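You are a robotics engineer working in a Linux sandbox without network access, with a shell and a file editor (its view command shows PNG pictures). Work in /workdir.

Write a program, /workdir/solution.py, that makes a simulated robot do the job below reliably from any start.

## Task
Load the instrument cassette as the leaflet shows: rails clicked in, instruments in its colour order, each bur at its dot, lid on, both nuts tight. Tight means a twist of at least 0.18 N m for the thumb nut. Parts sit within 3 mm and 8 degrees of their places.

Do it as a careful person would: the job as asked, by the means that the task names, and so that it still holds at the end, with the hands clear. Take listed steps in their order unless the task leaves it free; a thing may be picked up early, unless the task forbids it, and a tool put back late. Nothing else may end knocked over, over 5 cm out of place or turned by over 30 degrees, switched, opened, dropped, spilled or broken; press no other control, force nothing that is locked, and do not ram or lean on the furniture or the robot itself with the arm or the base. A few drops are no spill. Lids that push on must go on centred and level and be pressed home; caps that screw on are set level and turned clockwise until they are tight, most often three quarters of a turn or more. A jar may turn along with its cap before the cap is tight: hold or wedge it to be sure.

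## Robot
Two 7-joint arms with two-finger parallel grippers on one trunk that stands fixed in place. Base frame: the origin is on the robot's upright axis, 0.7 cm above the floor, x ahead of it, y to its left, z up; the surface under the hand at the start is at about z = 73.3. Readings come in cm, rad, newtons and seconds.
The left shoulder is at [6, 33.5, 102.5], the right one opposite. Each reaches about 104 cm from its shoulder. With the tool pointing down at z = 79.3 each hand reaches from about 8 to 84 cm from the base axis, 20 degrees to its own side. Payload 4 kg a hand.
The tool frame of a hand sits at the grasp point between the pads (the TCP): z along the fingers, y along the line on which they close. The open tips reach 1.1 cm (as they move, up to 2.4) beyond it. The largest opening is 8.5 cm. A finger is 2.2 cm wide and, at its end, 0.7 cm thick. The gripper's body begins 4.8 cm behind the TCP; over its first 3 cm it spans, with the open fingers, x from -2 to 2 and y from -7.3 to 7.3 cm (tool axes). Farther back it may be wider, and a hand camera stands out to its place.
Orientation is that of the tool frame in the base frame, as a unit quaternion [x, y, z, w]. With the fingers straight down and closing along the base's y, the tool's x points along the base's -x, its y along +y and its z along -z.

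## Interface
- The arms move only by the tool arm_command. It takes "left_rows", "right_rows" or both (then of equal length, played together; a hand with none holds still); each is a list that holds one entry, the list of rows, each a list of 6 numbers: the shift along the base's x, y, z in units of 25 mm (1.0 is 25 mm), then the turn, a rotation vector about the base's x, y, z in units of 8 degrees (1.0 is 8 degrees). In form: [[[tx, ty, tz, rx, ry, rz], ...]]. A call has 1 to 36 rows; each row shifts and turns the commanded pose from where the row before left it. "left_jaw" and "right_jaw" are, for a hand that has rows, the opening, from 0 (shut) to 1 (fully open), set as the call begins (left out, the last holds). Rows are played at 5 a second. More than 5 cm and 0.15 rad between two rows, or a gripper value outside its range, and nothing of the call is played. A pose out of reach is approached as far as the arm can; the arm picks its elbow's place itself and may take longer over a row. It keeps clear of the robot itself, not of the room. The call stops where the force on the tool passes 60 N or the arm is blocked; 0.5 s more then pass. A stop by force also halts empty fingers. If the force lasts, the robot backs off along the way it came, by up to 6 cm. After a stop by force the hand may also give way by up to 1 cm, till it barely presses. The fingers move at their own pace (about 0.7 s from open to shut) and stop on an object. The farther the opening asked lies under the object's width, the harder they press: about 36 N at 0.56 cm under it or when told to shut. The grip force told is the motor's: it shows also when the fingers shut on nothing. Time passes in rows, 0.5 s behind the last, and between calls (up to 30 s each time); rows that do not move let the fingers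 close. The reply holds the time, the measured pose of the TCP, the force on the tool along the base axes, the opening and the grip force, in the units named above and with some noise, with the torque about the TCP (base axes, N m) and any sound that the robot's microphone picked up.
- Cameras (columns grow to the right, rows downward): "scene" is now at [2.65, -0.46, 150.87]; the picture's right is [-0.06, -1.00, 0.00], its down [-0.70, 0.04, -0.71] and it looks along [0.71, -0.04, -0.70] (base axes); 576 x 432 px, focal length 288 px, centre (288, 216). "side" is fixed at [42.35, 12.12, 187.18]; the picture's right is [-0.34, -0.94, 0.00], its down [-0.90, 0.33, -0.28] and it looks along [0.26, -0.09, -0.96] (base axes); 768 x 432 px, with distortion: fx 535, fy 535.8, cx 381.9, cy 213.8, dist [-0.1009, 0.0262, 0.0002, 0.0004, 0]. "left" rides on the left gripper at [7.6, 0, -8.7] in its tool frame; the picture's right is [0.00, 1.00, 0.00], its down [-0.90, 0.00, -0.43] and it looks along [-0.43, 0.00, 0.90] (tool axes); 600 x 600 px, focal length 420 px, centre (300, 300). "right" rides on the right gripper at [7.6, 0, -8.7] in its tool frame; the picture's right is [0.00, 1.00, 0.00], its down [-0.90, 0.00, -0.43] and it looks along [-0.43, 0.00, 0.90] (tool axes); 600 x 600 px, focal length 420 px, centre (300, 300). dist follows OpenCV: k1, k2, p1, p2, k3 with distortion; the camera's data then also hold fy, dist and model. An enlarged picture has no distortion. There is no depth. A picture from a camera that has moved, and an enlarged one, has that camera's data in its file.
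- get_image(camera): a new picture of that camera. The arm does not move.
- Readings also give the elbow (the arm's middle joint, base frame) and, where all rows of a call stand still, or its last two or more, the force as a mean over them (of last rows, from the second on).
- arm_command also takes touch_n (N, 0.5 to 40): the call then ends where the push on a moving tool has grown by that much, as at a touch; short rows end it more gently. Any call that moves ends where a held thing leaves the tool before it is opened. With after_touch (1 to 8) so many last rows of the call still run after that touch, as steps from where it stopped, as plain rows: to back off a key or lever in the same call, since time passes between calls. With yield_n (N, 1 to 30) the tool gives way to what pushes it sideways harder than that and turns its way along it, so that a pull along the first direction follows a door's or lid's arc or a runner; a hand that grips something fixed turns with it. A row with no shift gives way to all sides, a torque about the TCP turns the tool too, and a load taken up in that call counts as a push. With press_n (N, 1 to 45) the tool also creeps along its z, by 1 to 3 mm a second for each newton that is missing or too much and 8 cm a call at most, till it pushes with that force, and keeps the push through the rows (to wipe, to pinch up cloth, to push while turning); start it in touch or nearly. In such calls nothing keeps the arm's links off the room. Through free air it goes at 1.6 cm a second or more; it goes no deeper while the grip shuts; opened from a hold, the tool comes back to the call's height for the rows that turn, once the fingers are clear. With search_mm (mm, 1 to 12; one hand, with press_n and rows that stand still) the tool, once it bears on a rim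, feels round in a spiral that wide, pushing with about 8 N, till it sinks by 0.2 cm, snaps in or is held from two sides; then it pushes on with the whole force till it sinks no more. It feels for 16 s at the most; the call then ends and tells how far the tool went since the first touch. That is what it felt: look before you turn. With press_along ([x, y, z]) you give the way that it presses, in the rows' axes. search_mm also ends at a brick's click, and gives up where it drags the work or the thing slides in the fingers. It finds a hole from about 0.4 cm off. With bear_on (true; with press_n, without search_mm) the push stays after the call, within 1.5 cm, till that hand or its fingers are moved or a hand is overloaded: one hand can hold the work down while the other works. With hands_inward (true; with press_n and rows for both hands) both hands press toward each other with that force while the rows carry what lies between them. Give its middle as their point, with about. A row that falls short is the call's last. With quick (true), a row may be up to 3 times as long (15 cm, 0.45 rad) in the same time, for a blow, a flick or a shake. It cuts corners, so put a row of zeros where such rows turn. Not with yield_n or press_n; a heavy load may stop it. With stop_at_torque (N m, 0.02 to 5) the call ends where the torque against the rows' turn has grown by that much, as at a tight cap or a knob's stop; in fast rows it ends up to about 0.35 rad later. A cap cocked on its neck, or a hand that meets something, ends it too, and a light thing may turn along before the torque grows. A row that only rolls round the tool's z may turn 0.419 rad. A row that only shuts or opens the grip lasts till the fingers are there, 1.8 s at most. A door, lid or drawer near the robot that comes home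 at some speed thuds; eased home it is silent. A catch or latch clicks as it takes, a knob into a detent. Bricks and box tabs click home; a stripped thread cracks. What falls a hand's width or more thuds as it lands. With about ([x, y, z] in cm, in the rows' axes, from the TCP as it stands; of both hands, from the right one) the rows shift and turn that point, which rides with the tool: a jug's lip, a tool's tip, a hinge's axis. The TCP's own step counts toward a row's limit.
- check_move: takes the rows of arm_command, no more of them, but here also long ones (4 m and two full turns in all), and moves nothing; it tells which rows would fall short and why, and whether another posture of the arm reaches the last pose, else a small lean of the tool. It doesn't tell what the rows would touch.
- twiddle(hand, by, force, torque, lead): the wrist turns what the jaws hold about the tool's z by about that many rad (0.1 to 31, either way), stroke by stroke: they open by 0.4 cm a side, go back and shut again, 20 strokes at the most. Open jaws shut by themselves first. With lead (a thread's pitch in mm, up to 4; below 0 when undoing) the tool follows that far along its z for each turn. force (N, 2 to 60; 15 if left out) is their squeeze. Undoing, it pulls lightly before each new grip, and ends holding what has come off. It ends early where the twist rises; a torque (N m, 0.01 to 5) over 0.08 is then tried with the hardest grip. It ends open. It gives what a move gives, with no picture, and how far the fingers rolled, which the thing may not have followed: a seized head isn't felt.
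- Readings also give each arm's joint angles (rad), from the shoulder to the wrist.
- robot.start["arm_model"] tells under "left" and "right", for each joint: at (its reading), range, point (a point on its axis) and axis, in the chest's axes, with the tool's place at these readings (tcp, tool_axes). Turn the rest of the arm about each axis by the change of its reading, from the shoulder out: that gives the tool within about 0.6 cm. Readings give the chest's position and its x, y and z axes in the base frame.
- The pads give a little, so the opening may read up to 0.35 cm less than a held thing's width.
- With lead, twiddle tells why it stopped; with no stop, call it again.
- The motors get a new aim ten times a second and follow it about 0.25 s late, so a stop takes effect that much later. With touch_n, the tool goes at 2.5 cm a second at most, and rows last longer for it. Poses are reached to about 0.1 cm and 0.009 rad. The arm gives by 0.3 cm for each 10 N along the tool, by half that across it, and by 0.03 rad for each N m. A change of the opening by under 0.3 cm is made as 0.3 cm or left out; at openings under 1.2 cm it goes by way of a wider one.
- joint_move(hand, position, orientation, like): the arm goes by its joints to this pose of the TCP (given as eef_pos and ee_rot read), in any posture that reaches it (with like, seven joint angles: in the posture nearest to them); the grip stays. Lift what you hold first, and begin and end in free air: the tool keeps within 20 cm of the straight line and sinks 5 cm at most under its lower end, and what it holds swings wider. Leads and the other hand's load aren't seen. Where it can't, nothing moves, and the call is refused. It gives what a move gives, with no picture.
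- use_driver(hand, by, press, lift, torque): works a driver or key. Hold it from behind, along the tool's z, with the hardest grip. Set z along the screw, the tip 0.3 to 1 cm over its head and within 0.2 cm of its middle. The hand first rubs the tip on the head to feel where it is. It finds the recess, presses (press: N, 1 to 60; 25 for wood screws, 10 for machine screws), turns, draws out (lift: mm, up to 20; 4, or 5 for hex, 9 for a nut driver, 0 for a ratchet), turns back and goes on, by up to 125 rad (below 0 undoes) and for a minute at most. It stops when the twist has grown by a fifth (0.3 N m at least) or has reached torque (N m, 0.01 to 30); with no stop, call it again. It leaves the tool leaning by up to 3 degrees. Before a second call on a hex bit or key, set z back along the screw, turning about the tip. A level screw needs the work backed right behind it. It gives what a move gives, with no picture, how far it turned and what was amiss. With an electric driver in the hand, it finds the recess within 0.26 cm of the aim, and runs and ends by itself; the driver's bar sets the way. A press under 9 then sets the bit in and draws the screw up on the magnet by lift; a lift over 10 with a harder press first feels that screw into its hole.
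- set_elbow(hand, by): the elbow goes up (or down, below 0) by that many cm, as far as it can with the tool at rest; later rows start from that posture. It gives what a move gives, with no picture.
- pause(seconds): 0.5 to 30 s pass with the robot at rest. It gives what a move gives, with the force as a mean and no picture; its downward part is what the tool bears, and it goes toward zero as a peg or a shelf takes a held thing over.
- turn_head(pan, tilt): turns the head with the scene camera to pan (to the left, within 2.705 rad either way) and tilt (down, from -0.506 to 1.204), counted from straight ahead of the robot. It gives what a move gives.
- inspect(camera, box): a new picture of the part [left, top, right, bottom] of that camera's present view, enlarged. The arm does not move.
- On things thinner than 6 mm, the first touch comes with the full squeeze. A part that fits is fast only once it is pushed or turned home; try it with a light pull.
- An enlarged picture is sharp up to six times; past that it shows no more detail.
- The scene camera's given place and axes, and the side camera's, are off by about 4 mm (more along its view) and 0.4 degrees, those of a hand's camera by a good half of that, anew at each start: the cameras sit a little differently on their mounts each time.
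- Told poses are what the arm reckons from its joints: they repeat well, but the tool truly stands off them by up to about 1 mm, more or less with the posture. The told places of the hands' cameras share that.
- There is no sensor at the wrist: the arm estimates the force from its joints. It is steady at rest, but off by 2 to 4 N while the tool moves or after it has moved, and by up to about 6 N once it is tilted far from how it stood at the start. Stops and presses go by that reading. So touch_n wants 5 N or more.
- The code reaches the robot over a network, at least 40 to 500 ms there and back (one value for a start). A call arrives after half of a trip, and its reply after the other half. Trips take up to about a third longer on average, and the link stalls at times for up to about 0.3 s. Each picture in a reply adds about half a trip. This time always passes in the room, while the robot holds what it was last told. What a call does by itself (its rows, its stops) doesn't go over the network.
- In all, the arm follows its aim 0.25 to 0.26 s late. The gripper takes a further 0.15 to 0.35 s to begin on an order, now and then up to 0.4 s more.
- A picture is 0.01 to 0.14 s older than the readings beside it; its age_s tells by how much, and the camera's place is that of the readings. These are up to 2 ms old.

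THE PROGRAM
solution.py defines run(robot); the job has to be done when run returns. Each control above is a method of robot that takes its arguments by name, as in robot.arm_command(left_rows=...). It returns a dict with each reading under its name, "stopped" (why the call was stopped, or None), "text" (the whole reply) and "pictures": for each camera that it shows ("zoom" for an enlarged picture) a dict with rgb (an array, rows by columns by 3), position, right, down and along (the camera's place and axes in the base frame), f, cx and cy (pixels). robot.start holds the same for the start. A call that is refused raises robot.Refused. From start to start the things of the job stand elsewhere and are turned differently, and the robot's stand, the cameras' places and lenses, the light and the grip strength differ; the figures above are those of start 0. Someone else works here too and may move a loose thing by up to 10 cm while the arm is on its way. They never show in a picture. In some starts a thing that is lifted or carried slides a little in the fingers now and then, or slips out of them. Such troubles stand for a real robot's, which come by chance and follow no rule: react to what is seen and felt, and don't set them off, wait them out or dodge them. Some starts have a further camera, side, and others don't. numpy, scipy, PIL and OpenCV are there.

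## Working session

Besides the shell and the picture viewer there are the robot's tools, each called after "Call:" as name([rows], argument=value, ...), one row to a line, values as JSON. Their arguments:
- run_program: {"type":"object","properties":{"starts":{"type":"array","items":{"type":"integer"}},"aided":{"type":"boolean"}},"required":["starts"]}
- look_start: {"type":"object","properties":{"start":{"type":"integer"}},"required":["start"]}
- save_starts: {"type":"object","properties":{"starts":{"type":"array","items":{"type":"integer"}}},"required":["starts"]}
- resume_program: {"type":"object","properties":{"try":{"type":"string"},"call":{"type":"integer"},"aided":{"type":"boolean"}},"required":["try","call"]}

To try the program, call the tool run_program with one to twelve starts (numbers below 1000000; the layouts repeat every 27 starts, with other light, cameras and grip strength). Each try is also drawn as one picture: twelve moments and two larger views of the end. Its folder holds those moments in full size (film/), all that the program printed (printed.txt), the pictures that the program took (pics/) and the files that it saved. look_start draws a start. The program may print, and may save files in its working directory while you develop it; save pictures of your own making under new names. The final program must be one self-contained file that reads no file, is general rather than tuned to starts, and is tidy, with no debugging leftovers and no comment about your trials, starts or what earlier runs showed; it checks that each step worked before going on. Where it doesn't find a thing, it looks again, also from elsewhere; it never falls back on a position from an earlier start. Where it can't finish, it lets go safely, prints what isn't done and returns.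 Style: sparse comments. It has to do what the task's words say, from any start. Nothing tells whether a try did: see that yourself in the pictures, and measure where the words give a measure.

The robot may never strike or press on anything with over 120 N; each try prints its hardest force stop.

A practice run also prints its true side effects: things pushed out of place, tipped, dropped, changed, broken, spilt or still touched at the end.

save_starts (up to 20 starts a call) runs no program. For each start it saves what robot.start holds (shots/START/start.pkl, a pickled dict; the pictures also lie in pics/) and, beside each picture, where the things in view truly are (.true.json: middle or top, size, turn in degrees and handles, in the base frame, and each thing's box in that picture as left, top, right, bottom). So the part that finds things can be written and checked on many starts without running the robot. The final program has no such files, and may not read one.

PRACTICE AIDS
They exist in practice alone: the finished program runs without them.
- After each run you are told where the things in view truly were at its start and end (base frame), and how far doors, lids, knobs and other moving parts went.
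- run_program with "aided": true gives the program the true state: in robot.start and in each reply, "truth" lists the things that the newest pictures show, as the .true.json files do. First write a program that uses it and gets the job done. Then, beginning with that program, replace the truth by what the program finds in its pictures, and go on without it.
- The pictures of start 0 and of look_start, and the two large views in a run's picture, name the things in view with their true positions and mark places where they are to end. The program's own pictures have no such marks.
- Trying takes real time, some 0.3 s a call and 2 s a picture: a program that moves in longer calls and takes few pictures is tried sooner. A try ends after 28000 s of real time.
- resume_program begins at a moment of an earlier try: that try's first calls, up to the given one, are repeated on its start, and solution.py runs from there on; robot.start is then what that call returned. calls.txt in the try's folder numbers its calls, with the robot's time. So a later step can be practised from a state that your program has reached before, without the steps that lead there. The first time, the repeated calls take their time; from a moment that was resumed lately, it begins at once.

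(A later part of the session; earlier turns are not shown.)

```bash
cd /workdir; cat src/e_parts.py; cat tmp/t3.py; cat tmp/t4.py
```

```text
# ---------------------------------------------------------------- how each part is held and seated

GRASP = np.dtype([('pose', float, (4, 4)), *((field, float) for field in ('width', 'opening', 'give', 'cost', 'shut'))])
ALL_ROUND = np.arange(0, 360, 15)


def grasps(pinches, width, opening, give, cost, shut=0):
    """Grasps in a part's frame.

    A pinch lies between the fingertips, give is how much higher it may be taken, shut is the opening asked to hold it.
    """
    table = np.zeros(len(pinches), GRASP)
    for field, value in zip(GRASP.names, (pinches @ shift(0, 0, -fingertip(width)), width, opening, give, cost, shut)):
        table[field] = value
    return table


def from_above(width, opening, floor, give, places=(0,), yaws=(0, 180), leans=(0, 10, 20, 30, 40), cost=0):
    """Grasps of an upright part that reach down to that height on it."""
    x, yaw, lean = every(places, yaws, np.union1d(leans, np.negative(leans)))
    height = floor + 1.1 * abs(np.sin(np.radians(lean)))
    return grasps(shift(x, 0, height) @ turn('z', yaw) @ turn('y', lean) @ DOWN, width, opening, give,
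                  cost + abs(x) / 3 + (lean / 25) ** 2)


def from_aside(radius, height, opening, give, slants=(0, 20, 28, 36, 44), slide=.62, cost=0):
    """Grasps of a round part lying down. Slanted ones take it with the pads' lower corners."""
    roll, way, slant = every(ALL_ROUND, (1, -1), np.union1d(slants, np.negative(slants)))
    slide = slide * way * np.sign(slant)
    depth = (radius - (1.1 - abs(slide)) * abs(np.sin(np.radians(slant)))) / np.cos(np.radians(slant))
    pinches = shift(0, 0, height) @ turn('z', roll) @ turn('y', way * (90 - slant)) @ DOWN @ shift(slide, 0, depth)
    return grasps(pinches, 2 * radius, opening, give, cost + (slant / 50) ** 2)


def overturned(table, middle, rolls):
    """Grasps from above, measured from the part's middle, for a part that has rolled over by each of these angles."""
    rolls, table = np.repeat(rolls, len(table)), np.tile(table, len(rolls))
    table['pose'] = shift(0, 0, middle) @ turn('x', rolls) @ table['pose']
    return table


class Thing:
    def __init__(self, name, shape, pose=None):
        self.name, self.shape, self.pose = name, shape, pose

    @property
    def centre(self):
        return apply(self.pose, [self.shape.middle])[0]


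class Part(Thing):
    """Something to be loaded. Its seat is its final pose in the cassette's frame."""

    long_axis = 0                                 # which of its own axes that is
    lies = np.eye(4)[None]                        # the ways in which it may be found lying
    rests = np.eye(4)[None]                       # how it may be put down, best first; from a slant it falls over
    symmetries = np.eye(4)[None]
    spread = (.3, .3, .6, 12, 4, 2)               # how far a first guess of its pose may be off
    least_share = .6                              # the share of its outline that a picture must show
    entry = .4                                    # how far over its seat it is still free
    let_go = 0                                    # how far over its seat the fingers may have to leave it
    leeway = .2                                   # how far over its seat it may seem to be when it is home
    slack = .3                                    # and how far aside of it
    dip = .1                                      # how much deeper than their grasp the fingers aim
    force = 40                                    # the push, in N, that takes it home
    locks = False                                 # whether it must be heard or felt to be fast
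    press_at = (0,)                               # where along its length it is pushed
    rolls = False                                 # whether a fingertip can roll it out of a corner
    snug = False                                  # its grasps are made to just fit inside the cassette's rim

    def __init__(self, name, shape, seat=None):
        super().__init__(name, shape)
        self.seat, self.seated = seat, False
        self.dead_ends = []                       # places at which no grasp would do

    def tidy(self, pose):
        """Of the poses that look the same, the one that the grasps are written for."""
        return pose

    def credit(self, pose, view):
        """What speaks for or against the pose, beyond its outline."""
        return 0


class Rail(Part):
    lies = turn('x', np.arange(-135, 181, 45))
    rests = turn('x', [0, 90, -90, 133, -133])
    symmetries = turn('z', [0, 180])
    locks, press_at = True, (-3.4, 3.4)

    def __init__(self, name, y):
        super().__init__(name, RAIL, shift(RAIL_X, y, FLOOR))
        x, side, yaw = every((0, -NOTCH_PITCH, NOTCH_PITCH), (1, -1), (1, -1))
        in_notches = (shift(x, -.6 * side, 1.8) @ turn('x', 45 * side) @ turn('z', 90 * yaw) @ DOWN
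                      @ shift(-.4 * side * yaw, 0, .8))
        self.grasps = np.concatenate([
            from_above(1.2, 2.2, .7, .2, places=(0, -1.1, 1.1, -3.4, 3.4)),
            grasps(in_notches, 3.45, 3.78, .15, 1 + abs(x) / 2, shut=2.9),
            overturned(from_above(1.8, 2.8, -.45, .4, places=(0, -3, 3), cost=1), .9, (90, -90)),
            overturned(from_above(1.2, 2.2, 0, .3, places=(0, -3, 3), cost=1), .9, (180,))])


class Block(Part):
    lies = turn('z', [0, 180] * 4) @ turn('x', np.repeat([0, 90, 180, 270], 2))
    rests = turn('x', [0, 43, -43, 0, 0]) @ turn('y', [0, 0, 0, 72, -72])
    entry, snug, press_at = .5, True, (-3.5, 3.5)

    def __init__(self):
        super().__init__('bur block', BLOCK, shift(BLOCK_X, BLOCK_Y, FLOOR) @ turn('z', 90))
        self.grasps = np.concatenate([
            from_above(2.2, 3.2, .75, .2, places=(0, -2, 2, -4, 4)),
            overturned(from_above(1.5, 2.5, .1, .3, places=(0, -3, 3), leans=(0, 15), cost=1), .75, (90, -90)),
            overturned(from_above(2.2, 3.2, -.4, .3, places=(-5, 5), leans=(45,), cost=1), .75, (180,))])

    def credit(self, pose, view):
        dots_and_gaps = apply(pose, np.transpose(every(np.linspace(*BLOCK_HOLES[[0, -1]], 11), .75, 1.5)))
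        blue = likeness(view.sample([view.project(dots_and_gaps)]), 'blue')[0]
        faces_camera = pose[:3, 2] @ unit(view.eye - pose[:3, 3]) > .2
        return .4 * faces_camera * (blue[1::2].mean() - blue[::2].mean() - .5)


class Instrument(Part):
    spread = (.3, .3, .6, 0, 3, 2)
    entry, slack, force, snug, rolls = 1.1, .23, 25, True, True

    def __init__(self, colour):
        super().__init__(f'{colour} instrument', instrument(colour))
        self.colour = colour
        self.grasps = np.concatenate([from_above(1, opening, -.4, .15, places=(0, -1.5, 1.5), cost=cost)
                                      for opening, cost in ((2, 0), (1.5, 1))])

    def tidy(self, pose):
        along = pose[:3, 0] * (1 if pose[1, 0] > 0 else -1)
        return shift(*pose[:3, 3]) @ turn('z', heading(along)) @ turn('y', -np.degrees(np.arcsin(along[2])))


class Round(Part):
    long_axis, rolls = 2, True
    symmetries = turn('z', ALL_ROUND)

    def tidy(self, pose):
        tilt = np.degrees(np.arccos(np.clip(pose[2, 2], -1, 1)))
        return shift(*pose[:3, 3]) @ turn('z', heading(pose[:3, 2])) @ turn('y', tilt)


class Bur(Round):
    lies, rests = turn('y', [83, 92, 103]), turn('y', [90])
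    spread, least_share = (.15, .15, .7, 0, 5, 5), .74
    entry, let_go, dip, force = 1.2, .4, .22, 15

    def __init__(self, colour):
        super().__init__(f'{colour} bur', BURS[colour])
        self.colour = colour
        head, radius = self.shape.pieces[0][1], self.shape.halves[0, 0]
        widest = head[head[:, 0] > radius - .065, 2].mean()
        lies_level = colour != 'white'
        roll, way, slide = every(ALL_ROUND, (90, -90), (0, -.5, .5) * lies_level)
        by_its_ends = shift(0, 0, 1.77) @ turn('z', roll) @ turn('x', way) @ shift(slide, 0, .4)
        by_its_shank = np.concatenate([from_aside(.15, height, 1.25, .06, (0, 8, 20), cost=2) for height in (.5, 1.2)])
        pad_ends = apply(by_its_shank['pose'], box(1.1, 0, fingertip(.3) - np.array([0, .7])))[..., 2].max(1)
        self.grasps = np.concatenate([
            from_above(2 * radius, 2 * radius + 1, 2, .3, yaws=ALL_ROUND),
            from_aside(radius, widest, 2 * radius + 1, .3),
            from_aside(radius, widest, 2 * radius + .4, .3, cost=1),
            *(from_aside(radius, widest + off, 2 * radius + .4, .3, (0,), cost=1.5) for off in (-.8, .8)),
            by_its_shank[pad_ends < 1.8],
            grasps(by_its_ends, 3.5, 4.3, .3, 3 + abs(slide))])


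class Lid(Part):
    entry, leeway, slack, force = STUD_TOP - RIM, .4, .5, 15

    def __init__(self):
        super().__init__('lid', LID, shift(0, 0, RIM))
        self.grasps = np.concatenate([from_above(1.4, 3, LID_TOP + .3, 0, yaws=(90, 270)),
                                      from_above(5, 6.4, LID_TOP + .3, 0, cost=.5)])


class Nut(Round):
    lies = np.concatenate([turn('y', [0, 180]), turn('z', np.arange(0, 360, 20)) @ turn('y', 77)])
    rests = turn('y', [0, 90])
    spread = (.4, .4, 1, 3, 3, 7)
    entry, let_go, locks = 1.6, .4, True

    def __init__(self, name, y):
        super().__init__(name, NUT, shift(0, y, RIM + .3))
        self.grasps = np.concatenate([from_above(2.5, 3.6, 3, 0, yaws=ALL_ROUND, leans=(0,)),
                                      from_aside(1.25, 3.4, 3.6, .8, slide=0, cost=1)])

    def credit(self, pose, view):
        return .07 * (pose[2, 2] > .8)
exec(open('tmp/rv.py').read())
INS=('orange','purple','green','yellow','red')
xs=np.arange(-400,401)*.02
def prof(shape,pose,v,blockers,r):
    side=unit(apply(inv(pose),[v.eye])[0]*(0,1,1))
    pts=apply(pose,np.c_[xs,0*xs,0*xs]+r*side)
    return (likeness(v.sample([v.project(pts)]),shape.pieces[0][0],shaded=True)[0]-.5)*v.shows(pts,blockers)
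out=[]
for name in sys.argv[1:]:
    R=Run(name)
    for n,f in enumerate(R.F):
        if 'shape' not in f or f['shape'][0][0] not in INS: continue
        kind={(.2,.1,.2,1.5,4,1.5):'grip',(.1,.1,.25,1.5,1.5,.5):'check',Instrument.spread:'guess'}.get(tuple(f['spread']))
        if not kind or len(f['views'])<2 and kind=='guess' or f['out'][1]<.6: continue
        if kind=='guess' and R.F[n-1]['call']==f['call']: continue
        a=R.args(n); p0,s0=f['out']; sh=a['shape']; col=sh.pieces[0][0]
        T=R.truth(f['call']); tr=(np.array(T[NAMES[col+' instrument']][0]['centre'])-T['instrument cassette'][0]['centre'])@a['pose'][:3,0]
        out.append(dict(run=name,n=n,kind=kind,col=col,share=s0,fit=(inv(a['pose'])@p0)[0,3],truth=tr,prof={r:[prof(sh,p0,v,a['blockers'],r) for v in a['views']] for r in (.3,.4,.5)},ray=[unit(apply(inv(p0),[v.eye])[0]) for v in a['views']]))
pickle.dump(out,open(f'tmp/t3_{sys.argv[1][:3]}.pkl','wb'))
import pickle,glob,numpy as np
np.set_printoptions(precision=2,suppress=True,linewidth=200)
xs=np.arange(-400,401)*.02
rows=sum((pickle.load(open(f,'rb')) for f in glob.glob('tmp/t3_0*.pkl')),[])
def end(p,s):
    q=p[::s][400:]; 
    if (q[240:300]==0).any(): return np.nan
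    return xs[400:][np.cumsum(q).argmax()]
for col in ('orange','purple','green','yellow','red'):
    L=[(end(p,1)+end(p,-1))/2 for r in rows if r['col']==col and r['kind']=='guess' for p in r['prof'][.4]]
    C=[r for r in rows if r['col']==col and r['kind']=='check']
    o=f"{col} half {np.nanmedian(L):.2f}±{np.nanstd(L):.2f} fit-truth {np.median([r['fit']-r['truth'] for r in C]):.2f} rms {np.sqrt(np.mean([(r['fit']-r['truth'])**2 for r in C])):.3f}"
    for rad in (.3,.4,.5):
        offs=np.arange(-100,101)*.02; half=np.nanmedian(L)
        e=np.array([r['fit']+offs[((abs(xs-offs[:,None])<half)@sum(r['prof'][rad])-.1*abs(offs)).argmax()]-r['truth'] for r in C])
        o+=f" | r{rad} {e.mean():.2f} rms {np.sqrt((e**2).mean()):.3f} max {abs(e).max():.2f}"
    print(o)
```

```bash
cd /workdir; cat src/h_job.py; cat src/b_shapes.py
```

```text
# ---------------------------------------------------------------- the job

ATTEMPTS = 15


class Job:
    def __init__(self, robot):
        self.cell = Cell(robot)
        self.troubles = (Setback, robot.Refused)

    def take(self, part, plan):
        cell, arm, grasp = self.cell, plan.arm, plan.grasp
        arm.travel(raised(plan.tool, HOVER), max(grasp['opening'], 3.5))
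        view = arm.camera.look(part.centre, 2 * part.shape.radius + 3)
        if part is cell.lid:
            pose = fit_grid(view, part.pose, LID_TOP)
            share = pose is not None
        else:
            pose, share = fit(part.shape, part.pose, [view], (.2, .2, .03, 0, 0, 1.5), shift(*part.centre),
                              [(shape, raised(pose, -.2)) for shape, pose in cell.obstacles(part)])
        if share < .55:
            raise Setback(f'the {part.name} is no longer where it was')
        part.pose = pose
        tool = pose @ grasp['pose']
        arm.move(raised(tool, 1.5), pace=.3, **arm.jaw(grasp['opening']))
        arm.push(raised(tool, -part.dip), pace=.3, touch_n=8)
        if arm.tool[2, 3] - tool[2, 3] > .3:
            raise Setback(f'the fingers met something on the way to the {part.name}')
        arm.set_opening(grasp['shut'])
        if abs(arm.opening - grasp['width'] + .1) > .35 or not arm.holds:
            raise Setback(f'the fingers did not close on the {part.name}')
        x, _, z = (inv(arm.tool) @ tool)[:3, 3]
        arm.held, arm.grip = part, shift(x, 0, z) @ inv(grasp['pose'])
        arm.move(raised(tool, 1.5), pace=.4)

    def put_down(self, arm, goal):
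        tool = goal @ inv(arm.grip)
        arm.travel(raised(tool, 1.5))
        arm.push(raised(tool, -.25), pace=.3, touch_n=8)
        self.let_go(arm)

    @staticmethod
    def let_go(arm):
        arm.held.pose, arm.held = arm.tool @ arm.grip, None
        arm.set_opening(arm.opening + RELEASE)
        across = arm.aim[:3, 1]
        arm.move(shift(*2 * unit(UP - across[2] * across)) @ arm.aim, pace=.5)
        arm.rise()

    def roll(self, arm, start, end):
        arm.travel(raised(start, 1), 0)
        arm.push(raised(start, -.3))
        arm.push(raised(end, -.3))
        arm.move(raised(end, .5), pace=.2)
        arm.rise()

    def work_loose(self, part):
        """Rocks a stuck bur between open fingers till it tips out onto its board, which a pull would lift along."""
        cell, arm = self.cell, self.cell.nearest_arm(part.centre)
        place = shift(*part.pose[:2, 3], cell.table + 3.5 + fingertip(3)) @ turn('z', heading(cell.boards[1].pose[:3, 0]))
        sways = np.array([0, 2, -2, 2.2, -2.2, 2.5, -2.5, 0])
        paths = place @ shift(0, sways, 0) @ turn('z', 8 * sways) @ turn('z', [[0], [180]]) @ DOWN
        path = paths[np.argmin(Planner.effort(arm, paths[:, 0]))]
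        arm.travel(raised(path[0], 2), 3)
        arm.push(*path, pace=.08)
        arm.rise()

    def views_of(self, part, pose, arm):
        """Views of the part by both hands, brought into line by the thing that it goes on."""
        cell, base = self.cell, self.cell.base_of(part)
        views = []
        for eye in (arm, arm.other):
            motion = cell.register(eye, base)
            if motion is None:
                continue
            if eye is arm:
                seen = inv(motion) @ base.pose
                cell.move_work(inv(motion) @ cell.cassette.pose)
                motion = base.pose @ inv(seen)
            views.append(eye.camera.look(apply(pose, [part.shape.middle])[0], 2 * part.shape.radius + 3).moved(motion))
        if not views:
            raise Setback(f'the {base.name} is not in sight')
        return views

    def measure_grip(self, arm, motion):
        """Finds how the part sits in the fingers."""
        cell, part = self.cell, arm.held
        pose = arm.tool @ arm.grip
        if part is cell.lid:
            pose = fit_grid(arm.other.camera.look(pose[:3, 3] + LID_TOP * UP, 26).moved(motion), pose, LID_TOP)
        else:
            views, blockers = self.views_of(part, pose, arm), cell.obstacles()
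            fits = [fit(part.shape, pose, views, (.2, .1, .2, 1.5, 4, 1.5), arm.tool @ shift(0, 0, 2), blockers)]
            if fits[0][1] < .85:
                fits += [fit(part.shape, pose, views, (.5, .15, .5, 3, 15, 3), arm.tool @ shift(0, 0, 2), blockers)
                         for _ in range(2)]
            pose, share = best_of(fits)
            pose = pose if share > .5 else None
        if pose is None:
            raise Setback(f'the {part.name} cannot be made out in the fingers')
        arm.grip = inv(arm.tool) @ pose

    def insert(self, part, plan):
        cell, arm = self.cell, plan.arm
        seat = inv(cell.cassette.pose) @ raised(plan.goal, -part.let_go)

        def tool_at(height):
            return raised(cell.cassette.pose @ seat, height) @ inv(arm.grip)

        def height():
            return arm.tool[2, 3] - tool_at(0)[2, 3]

        hover = tool_at(part.entry + 1)
        for _ in range(2):
            if not arm.other.watching:
                arm.travel(arm.home)
                cell.post_watcher(arm, np.array([arm.home, hover]), part, hover @ arm.grip)
            motion = cell.register(arm.other, cell.base_of(part))
            if motion is None and part is cell.lid:
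                raise Setback('the cassette is not in sight')
            arm.travel(hover)
            if arm.other.watching:
                break
        for _ in range(3):
            self.measure_grip(arm, motion)
            if not Planner(cell, part).clear(tool_at(part.let_go)[None], arm.opening, -.1)[0]:
                raise Setback(f'the {part.name} has slid in the fingers')
            arm.move(tool_at(part.entry + .6), pace=.3)
            arm.move(tool_at(part.entry + .25), pace=.2)
            inside = max(part.entry - .5, -.1)
            arm.push(tool_at(inside), pace=.12)
            for radius in (.12, .25):
                if height() > max(inside, 0) + .27:
                    arm.push(*shift(*lathe((-.05, radius), sides=8).T) @ arm.aim, arm.aim, pace=.1)
            if height() < max(inside, 0) + .27:
                arm.push(tool_at(part.let_go or -.2), pace=.15)
                if not isinstance(part, Bur) or height() < part.let_go + .3:
                    break
            arm.move(tool_at(part.entry + 1), pace=.4)
        else:
            raise Setback(f'the {part.name} does not go into its seat')
        if isinstance(part, Nut):
            arm.twiddle(3)
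        elif not part.let_go:
            arm.press(part.force)
        self.let_go(arm)

    def tighten(self, part, arm):
        """Runs the nut down till the twist rises, then measures the twist that it holds."""
        place = shift(*part.centre[:2], self.cell.seat_of(part)[2, 3])
        grasps = part.grasps[:len(ALL_ROUND)]
        tools, opening = place @ grasps['pose'], grasps[0]['opening']
        tool = tools[np.argmin(Planner.effort(arm, tools) + .1 * abs(arm.posture(tools)[0][:, 6]))]
        for _ in range(6):
            arm.travel(tool, opening)
            if arm.twiddle(20):
                break
        arm.travel(tool, opening)
        self.cell.fast = self.twist(arm) > TIGHT
        arm.set_opening(opening)
        arm.rise()

    def twist(self, arm):
        """The torque that shut fingers keep up while they turn past one lobe, less what is read with open ones."""
        def torques(steps):
            for _ in range(steps):
                arm.push(arm.aim @ turn('z', 2), pace=.1)
                yield arm.reading('ft_torque')[2]

        idle = np.mean([*torques(7)])
        arm.set_opening(0)
        return np.convolve([*torques(18)], np.ones(6) / 6, 'valid').max() - idle

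    def push_home(self, part, arm):
        """Presses on the part's top with shut fingers."""
        top = part.shape.points[:, 2].max()
        for x in part.press_at:
            table = from_above(0, 0, top, 0, places=(x,), yaws=ALL_ROUND if isinstance(part, Round) else (0, 180))
            tools = part.pose @ table['pose']
            costs = table['cost'] + Planner.effort(arm, tools) + apart(tools, arm.aim)[1] / 200
            tool = tools[np.argmin(costs + 5 * ~Planner(self.cell, part).clear(raised(tools, -part.let_go), 0))]
            arm.travel(raised(tool, 1), 0)
            arm.push(raised(tool, -.5), pace=.3)
            arm.press(part.force)
            arm.rise()

    def check(self, part, arm):
        """How far the part still stands above its seat, or None if it is not in it."""
        cell, seat = self.cell, self.cell.seat_of(part)
        if part is cell.lid:
            cell.go_over(arm, part.centre, 28, apply(seat, LID.points))
            pose = fit_grid(arm.camera.look(part.centre, 28), seat, LID_TOP)
            share = pose is not None
        else:
            views, blockers = self.views_of(part, seat, arm), cell.obstacles(part)
            free = fit(part.shape, raised(seat, .1), views, (.1, .1, .25, 1.5, 1.5, .5), blockers=blockers)
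            home = fit(part.shape, seat, views, (.1, .1, .03, .3, .3, .5), blockers=blockers)
            pose, share = home if home[1] > free[1] + .1 else free
        if share < .6:
            return None
        aside, above, angle = cell.offset(part, pose)
        if aside > part.slack or angle > 7:
            return None
        part.pose = pose
        return above

    def secure(self, part, arm):
        """Takes a part that is in its seat home, if it is not yet; tells whether it is."""
        for _ in range(4):
            above = self.check(part, arm)
            if isinstance(part, Rail) and self.cell.fast:
                return True
            if above is None:
                return False
            if above < part.leeway and (self.cell.fast or not part.locks):
                return True
            (self.tighten if isinstance(part, Nut) else self.push_home)(part, arm)
        return False

    def make_room(self, part):
        """Lays aside a loose neighbour that keeps the fingers from the part; tells whether there was one."""
        cell = self.cell
        gaps = {other: part.shape.gap(part.pose[None], other.shape, other.pose)[0] for other in cell.parts
                if other is not part and other.pose is not None and (other in cell.instruments or not other.seated)}
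        for other in sorted((other for other in gaps if gaps[other] < 1.2), key=gaps.get):
            cell.locate(other)
            plan = Planner(cell, other).staged(other.pose)
            if plan:
                other.seated = False
                self.take(other, plan)
                self.put_down(plan.arm, plan.goal)
                return True
        return False

    def load(self, part):
        """Takes the part to its seat, or a stage nearer to it; tells whether it is there."""
        cell = self.cell
        if part.seat is None:
            cell.read_dots()
        cell.locate(part)
        if np.less(cell.offset(part, part.pose), (.6, part.entry + .3, 10)).all():
            if self.secure(part, cell.nearest_arm(part.centre)):
                return True
        if cell.is_stuck(part):
            self.work_loose(part)
            return False
        planner = Planner(cell, part)
        plan = planner.best()
        if plan is None:
            if not self.make_room(part):
                self.roll(*planner.stroke())
            return False
        if not plan.final:
            self.take(part, plan)
            self.put_down(plan.arm, plan.goal)
            return False
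        hover = raised(plan.goal, part.entry + 1 - part.let_go)
        cell.post_watcher(plan.arm, np.array([plan.tool, hover @ plan.grasp['pose']]), part, hover)
        self.take(part, plan)
        self.insert(part, plan)
        return self.secure(part, plan.arm)

    def set_aside(self, arm):
        """Lays what the hand holds on a bare place the way it lay before, or else back where it was."""
        part = arm.held
        lying = turn('z', ALL_ROUND) @ shift(*-part.centre) @ part.pose
        lying = raised(lying, -np.minimum(part.shape.lowest(lying), gripper(arm.opening).lowest(lying @ inv(arm.grip))))
        goals = np.concatenate([[part.pose], *(place @ lying for place in Planner(self.cell, part).free_places())])
        tools = goals @ inv(arm.grip)
        costs = Planner.effort(arm, tools) + np.dot((.02, .005), apart(tools, arm.aim))
        self.put_down(arm, goals[np.argmin(np.r_[20, costs[1:]])])

    def free_hands(self):
        cell = self.cell
        if cell.arms[0].give_way(ELBOW_ROOM):
            cell.arms[1].give_way(2 * ELBOW_ROOM)
        for arm in cell.arms:
            if part := arm.held:
                pose = arm.tool @ arm.grip
                if not arm.holds:
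                    part.pose, arm.held = raised(pose, cell.table + .5 - part.shape.lowest(pose)), None
                elif part.seat is not None and np.less(cell.offset(part, pose)[:2], (.6, part.entry + cell.fast)).all():
                    self.let_go(arm)
                else:
                    self.set_aside(arm)
            if arm.is_low:
                arm.set_opening(arm.opening + RELEASE)
                arm.rise()

    def persist(self, what, step, *arguments):
        """Repeats the step till it tells of success, and sorts things out after each setback."""
        cell, doubt = self.cell, False
        for arm in cell.arms:
            arm.shunned.clear()
        for _ in range(ATTEMPTS):
            try:
                if doubt:
                    self.free_hands()
                    cell.follow_cassette()
                    doubt = False
                if step(*arguments):
                    return
            except self.troubles as trouble:
                print(f'{what}: {trouble}')
                doubt, (arm, goal) = True, cell.last_goal
                arm.shunned.append(goal)
        raise Setback(f'no success with the {what}')

    def review(self):
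        """Looks over the loose contents before they are covered."""
        cell, arm = self.cell, self.cell.arms[1]
        cell.go_over(arm, cell.cassette.centre, 28, apply(cell.cassette.pose, CASSETTE.points))
        cell.post_watcher(arm, np.array([arm.aim] * 2), cell.block, raised(cell.block.pose, 2))
        for part in (cell.block, *cell.instruments, *cell.burs):
            above = self.check(part, arm)
            part.seated = above is not None and above < 1.5 * part.leeway
            part.pose = cell.seat_of(part)
        return True

    def load_all(self, parts):
        while part := next((part for part in parts if not part.seated), None):
            self.cell.fast = False
            self.persist(part.name, self.load, part)
            part.seated, part.pose = True, self.cell.seat_of(part)

    def work(self):
        cell = self.cell
        self.persist('survey', cell.survey)
        contents = [*cell.rails, cell.block, *cell.instruments, *cell.burs]
        self.load_all(contents)
        self.persist('review', self.review)
        self.load_all([*contents, cell.lid, *cell.nuts])

    def withdraw(self):
        self.free_hands()
        for arm in self.cell.arms:
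            arm.travel(arm.home)
        return True


def run(robot):
    job = Job(robot)
    for stage in (job.work, lambda: job.persist('withdrawal', job.withdraw)):
        try:
            stage()
        except Setback as trouble:
            print(f'Gave up: {trouble}.')
    missing = [part.name for part in job.cell.parts if not part.seated]
    print(f'Not done: {", ".join(missing)}.' if missing else 'The cassette is loaded and closed.')


# ---------------------------------------------------------------- the hand and the parts

FULL_OPENING = 8.5


def fingertip(opening):
    """How far the fingertips reach beyond the TCP."""
    return np.sqrt(5.75 ** 2 - (opening / 2 - .57) ** 2) - 3.35


def gripper(opening):
    half, tip = opening / 2, fingertip(opening)
    finger = [box(1.1, (half, half + .7), (tip - 3.8, tip)),
              box(.7, (half, half + 1.35), (tip - 3.8, tip - .9)),
              box(1.5, (half, half + 2.2), (tip - 5, tip - 3.3)),
              box(2, (half, half + 3.6), (tip - 6.5, tip - 4.1)),
              box(2, (0, max(half + 3.2, 6.2)), (-9.5, tip - 6))]
    body = [box(3.8, 3.8, (-20, -6.4)), box((3, 10), 1.4, (-11.5, -8.3)), box((-5.5, 0), 2, (-12.5, -8)),
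            box((0, 8.5), 4.6, (-16.5, -13.4)), box(5, 5, (-36, -14))]
    return Shape(*(('black', piece) for piece in finger + [piece * (1, -1, 1) for piece in finger] + body))


def pads(opening):
    """The finger pads as the hand's camera sees them, with rounded tips."""
    arc, tip = np.linspace(0, np.pi / 2, 5), fingertip(opening) + .12
    profile = [*zip(.68 + .4 * np.cos(arc), tip - .4 + .4 * np.sin(arc)), (1.08, tip - 3.75)]
    pad = np.array([(side * x, opening / 2 + y, z) for x, z in profile for side in (1, -1) for y in (.02, .69)])
    return Shape(('any', pad), ('any', pad * (1, -1, 1)))


def bur(colour, *head):
    return Shape((colour, lathe(*head)), ('any', lathe((0, .08), (.06, .135), (1.9, .135), sides=12)))


def instrument(colour):
    along_x = turn('y', 90)
    return Shape((colour, apply(along_x, lathe((-5.47, .35), (-4.8, .5), (4.8, .5), (5.47, .35)))),
                 (None, box(8.6, .35, .15)))


def tooth(x0, x1):
    return np.vstack([box((x0, x1), .6, (.65, 1.55)), box((x0 + .18, x1 - .18), .6, (1.55, 1.8))])


def prism(corners, z):
    return np.array([(x, y, height) for x, y in corners for height in z])


def walls(x, y, z, thick):
    return [(None, piece * (side, side, 1)) for side in (1, -1)
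            for piece in (box((x - thick, x), y, z), box(x, (y - thick, y), z))]


NOTCH_PITCH, HOLE_PITCH, DOT_PITCH, DOT_COUNT = 2.25, 2.1, .8, np.array([18, 22])
FLOOR, RIM, STUD_TOP, LID_TOP = .5, 1.7, 3.6, 3.4
RAIL_X, RAIL_Y, BLOCK_X, BLOCK_Y, STUD_Y, RACK_X = -1.69, 4, 5.8, -.4, 12.1, 11.2
THREAD_PITCH, TIGHT = 1, .18                      # of the nuts, in mm and N m

CASSETTE = Shape((None, box(8, 9.6, (0, FLOOR))), (None, box(1.4, 7, (0, .8)) + (BLOCK_X, BLOCK_Y, 0)),
                 *((None, box(6, .9, (0, .8)) + (RAIL_X, y, 0)) for y in (RAIL_Y, -RAIL_Y)),
                 *walls(8, 9.6, (0, RIM), .3),
                 *((None, box(1.2, (9.6 * side, 13.3 * side), (0, RIM))) for side in (1, -1)),
                 *((None, box(.3, .3, (RIM, STUD_TOP)) + (0, STUD_Y * side, 0)) for side in (1, -1)))
LID = Shape(('teal', box(.7, 2.5, (LID_TOP, 5.1))), (None, box(8, 9.6, (0, LID_TOP))), (None, box(1.2, 13.3, (0, .3))))
RAIL = Shape(('teal', np.vstack([box(5.7, .6, (.15, .65)), box(5.55, .45, (0, .15))])),
             *(('teal', tooth(max(x - .6, -5.7), min(x + .6, 5.7))) for x in np.arange(-2.5, 3) * NOTCH_PITCH))
BLOCK_HOLES, RACK_HOLES = 5.65 - HOLE_PITCH * np.arange(6), 4.2 * np.arange(-2.5, 3)
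BLOCK = Shape(('blue', prism([(6.7, 1.1), (6.7, -1.1), (-6.7, -1.1), (-6.7, .3), (-5.9, 1.1)], (0, 1.5))),
              *(('mark', lathe((1.5, .26)) + (x, .75, 0)) for x in BLOCK_HOLES))
NUT = Shape(('blue', lathe((2.8, 1.26), (4, 1.26))), ('any', lathe((0, .65), (2.8, .65))), ('mark', lathe((4, .35))))
LEAFLET = Shape(('any', box((0, .1), 21, (0, 29.8))))
PLAIN_BOARD = Shape(('wood', box(13.47, 13.33, (0, .8))))
TOOL_BOARD = Shape(*PLAIN_BOARD.pieces, ('mark', box(1.1, 12.6, (.8, 2)) + (RACK_X, 0, 0)),
                   *((None, box((-12.5, 6.5), (y - .5, y + .5), (.8, 1.5))) for y in (-.5, 7.5)),
                   *((None, box(.2, .5, (1.5, 2.4)) + (x + side, y, 0))
                     for x, side, y in zip(*every(range(-11, 6, 4), (-.8, .8), (-.5, 7.5)))))
BURS = {
    'grey': bur('grey', (1.93, .28), (2.13, .5), (2.95, .45), (3.45, .22), (3.51, .1)),
    'gold': bur('gold', (1.92, .25), (2.07, .5), (3.38, .5), (3.56, .33)),
    'white': bur('white', (1.86, .22), (2.22, .41), (2.95, .52), (3.31, .45), (3.48, .2)),
    'brown': bur('brown', (1.84, .45), (1.93, .65), (3.13, .65), (3.43, .48), (3.58, .18)),
    'pink': bur('pink', (1.87, .38), (1.97, .55), (3.12, .55), (3.41, .39), (3.47, .2)),
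    'black': bur('black', (1.89, .35), (1.99, .5), (2.78, .5), (3.33, .3), (3.54, .1)),
}
```

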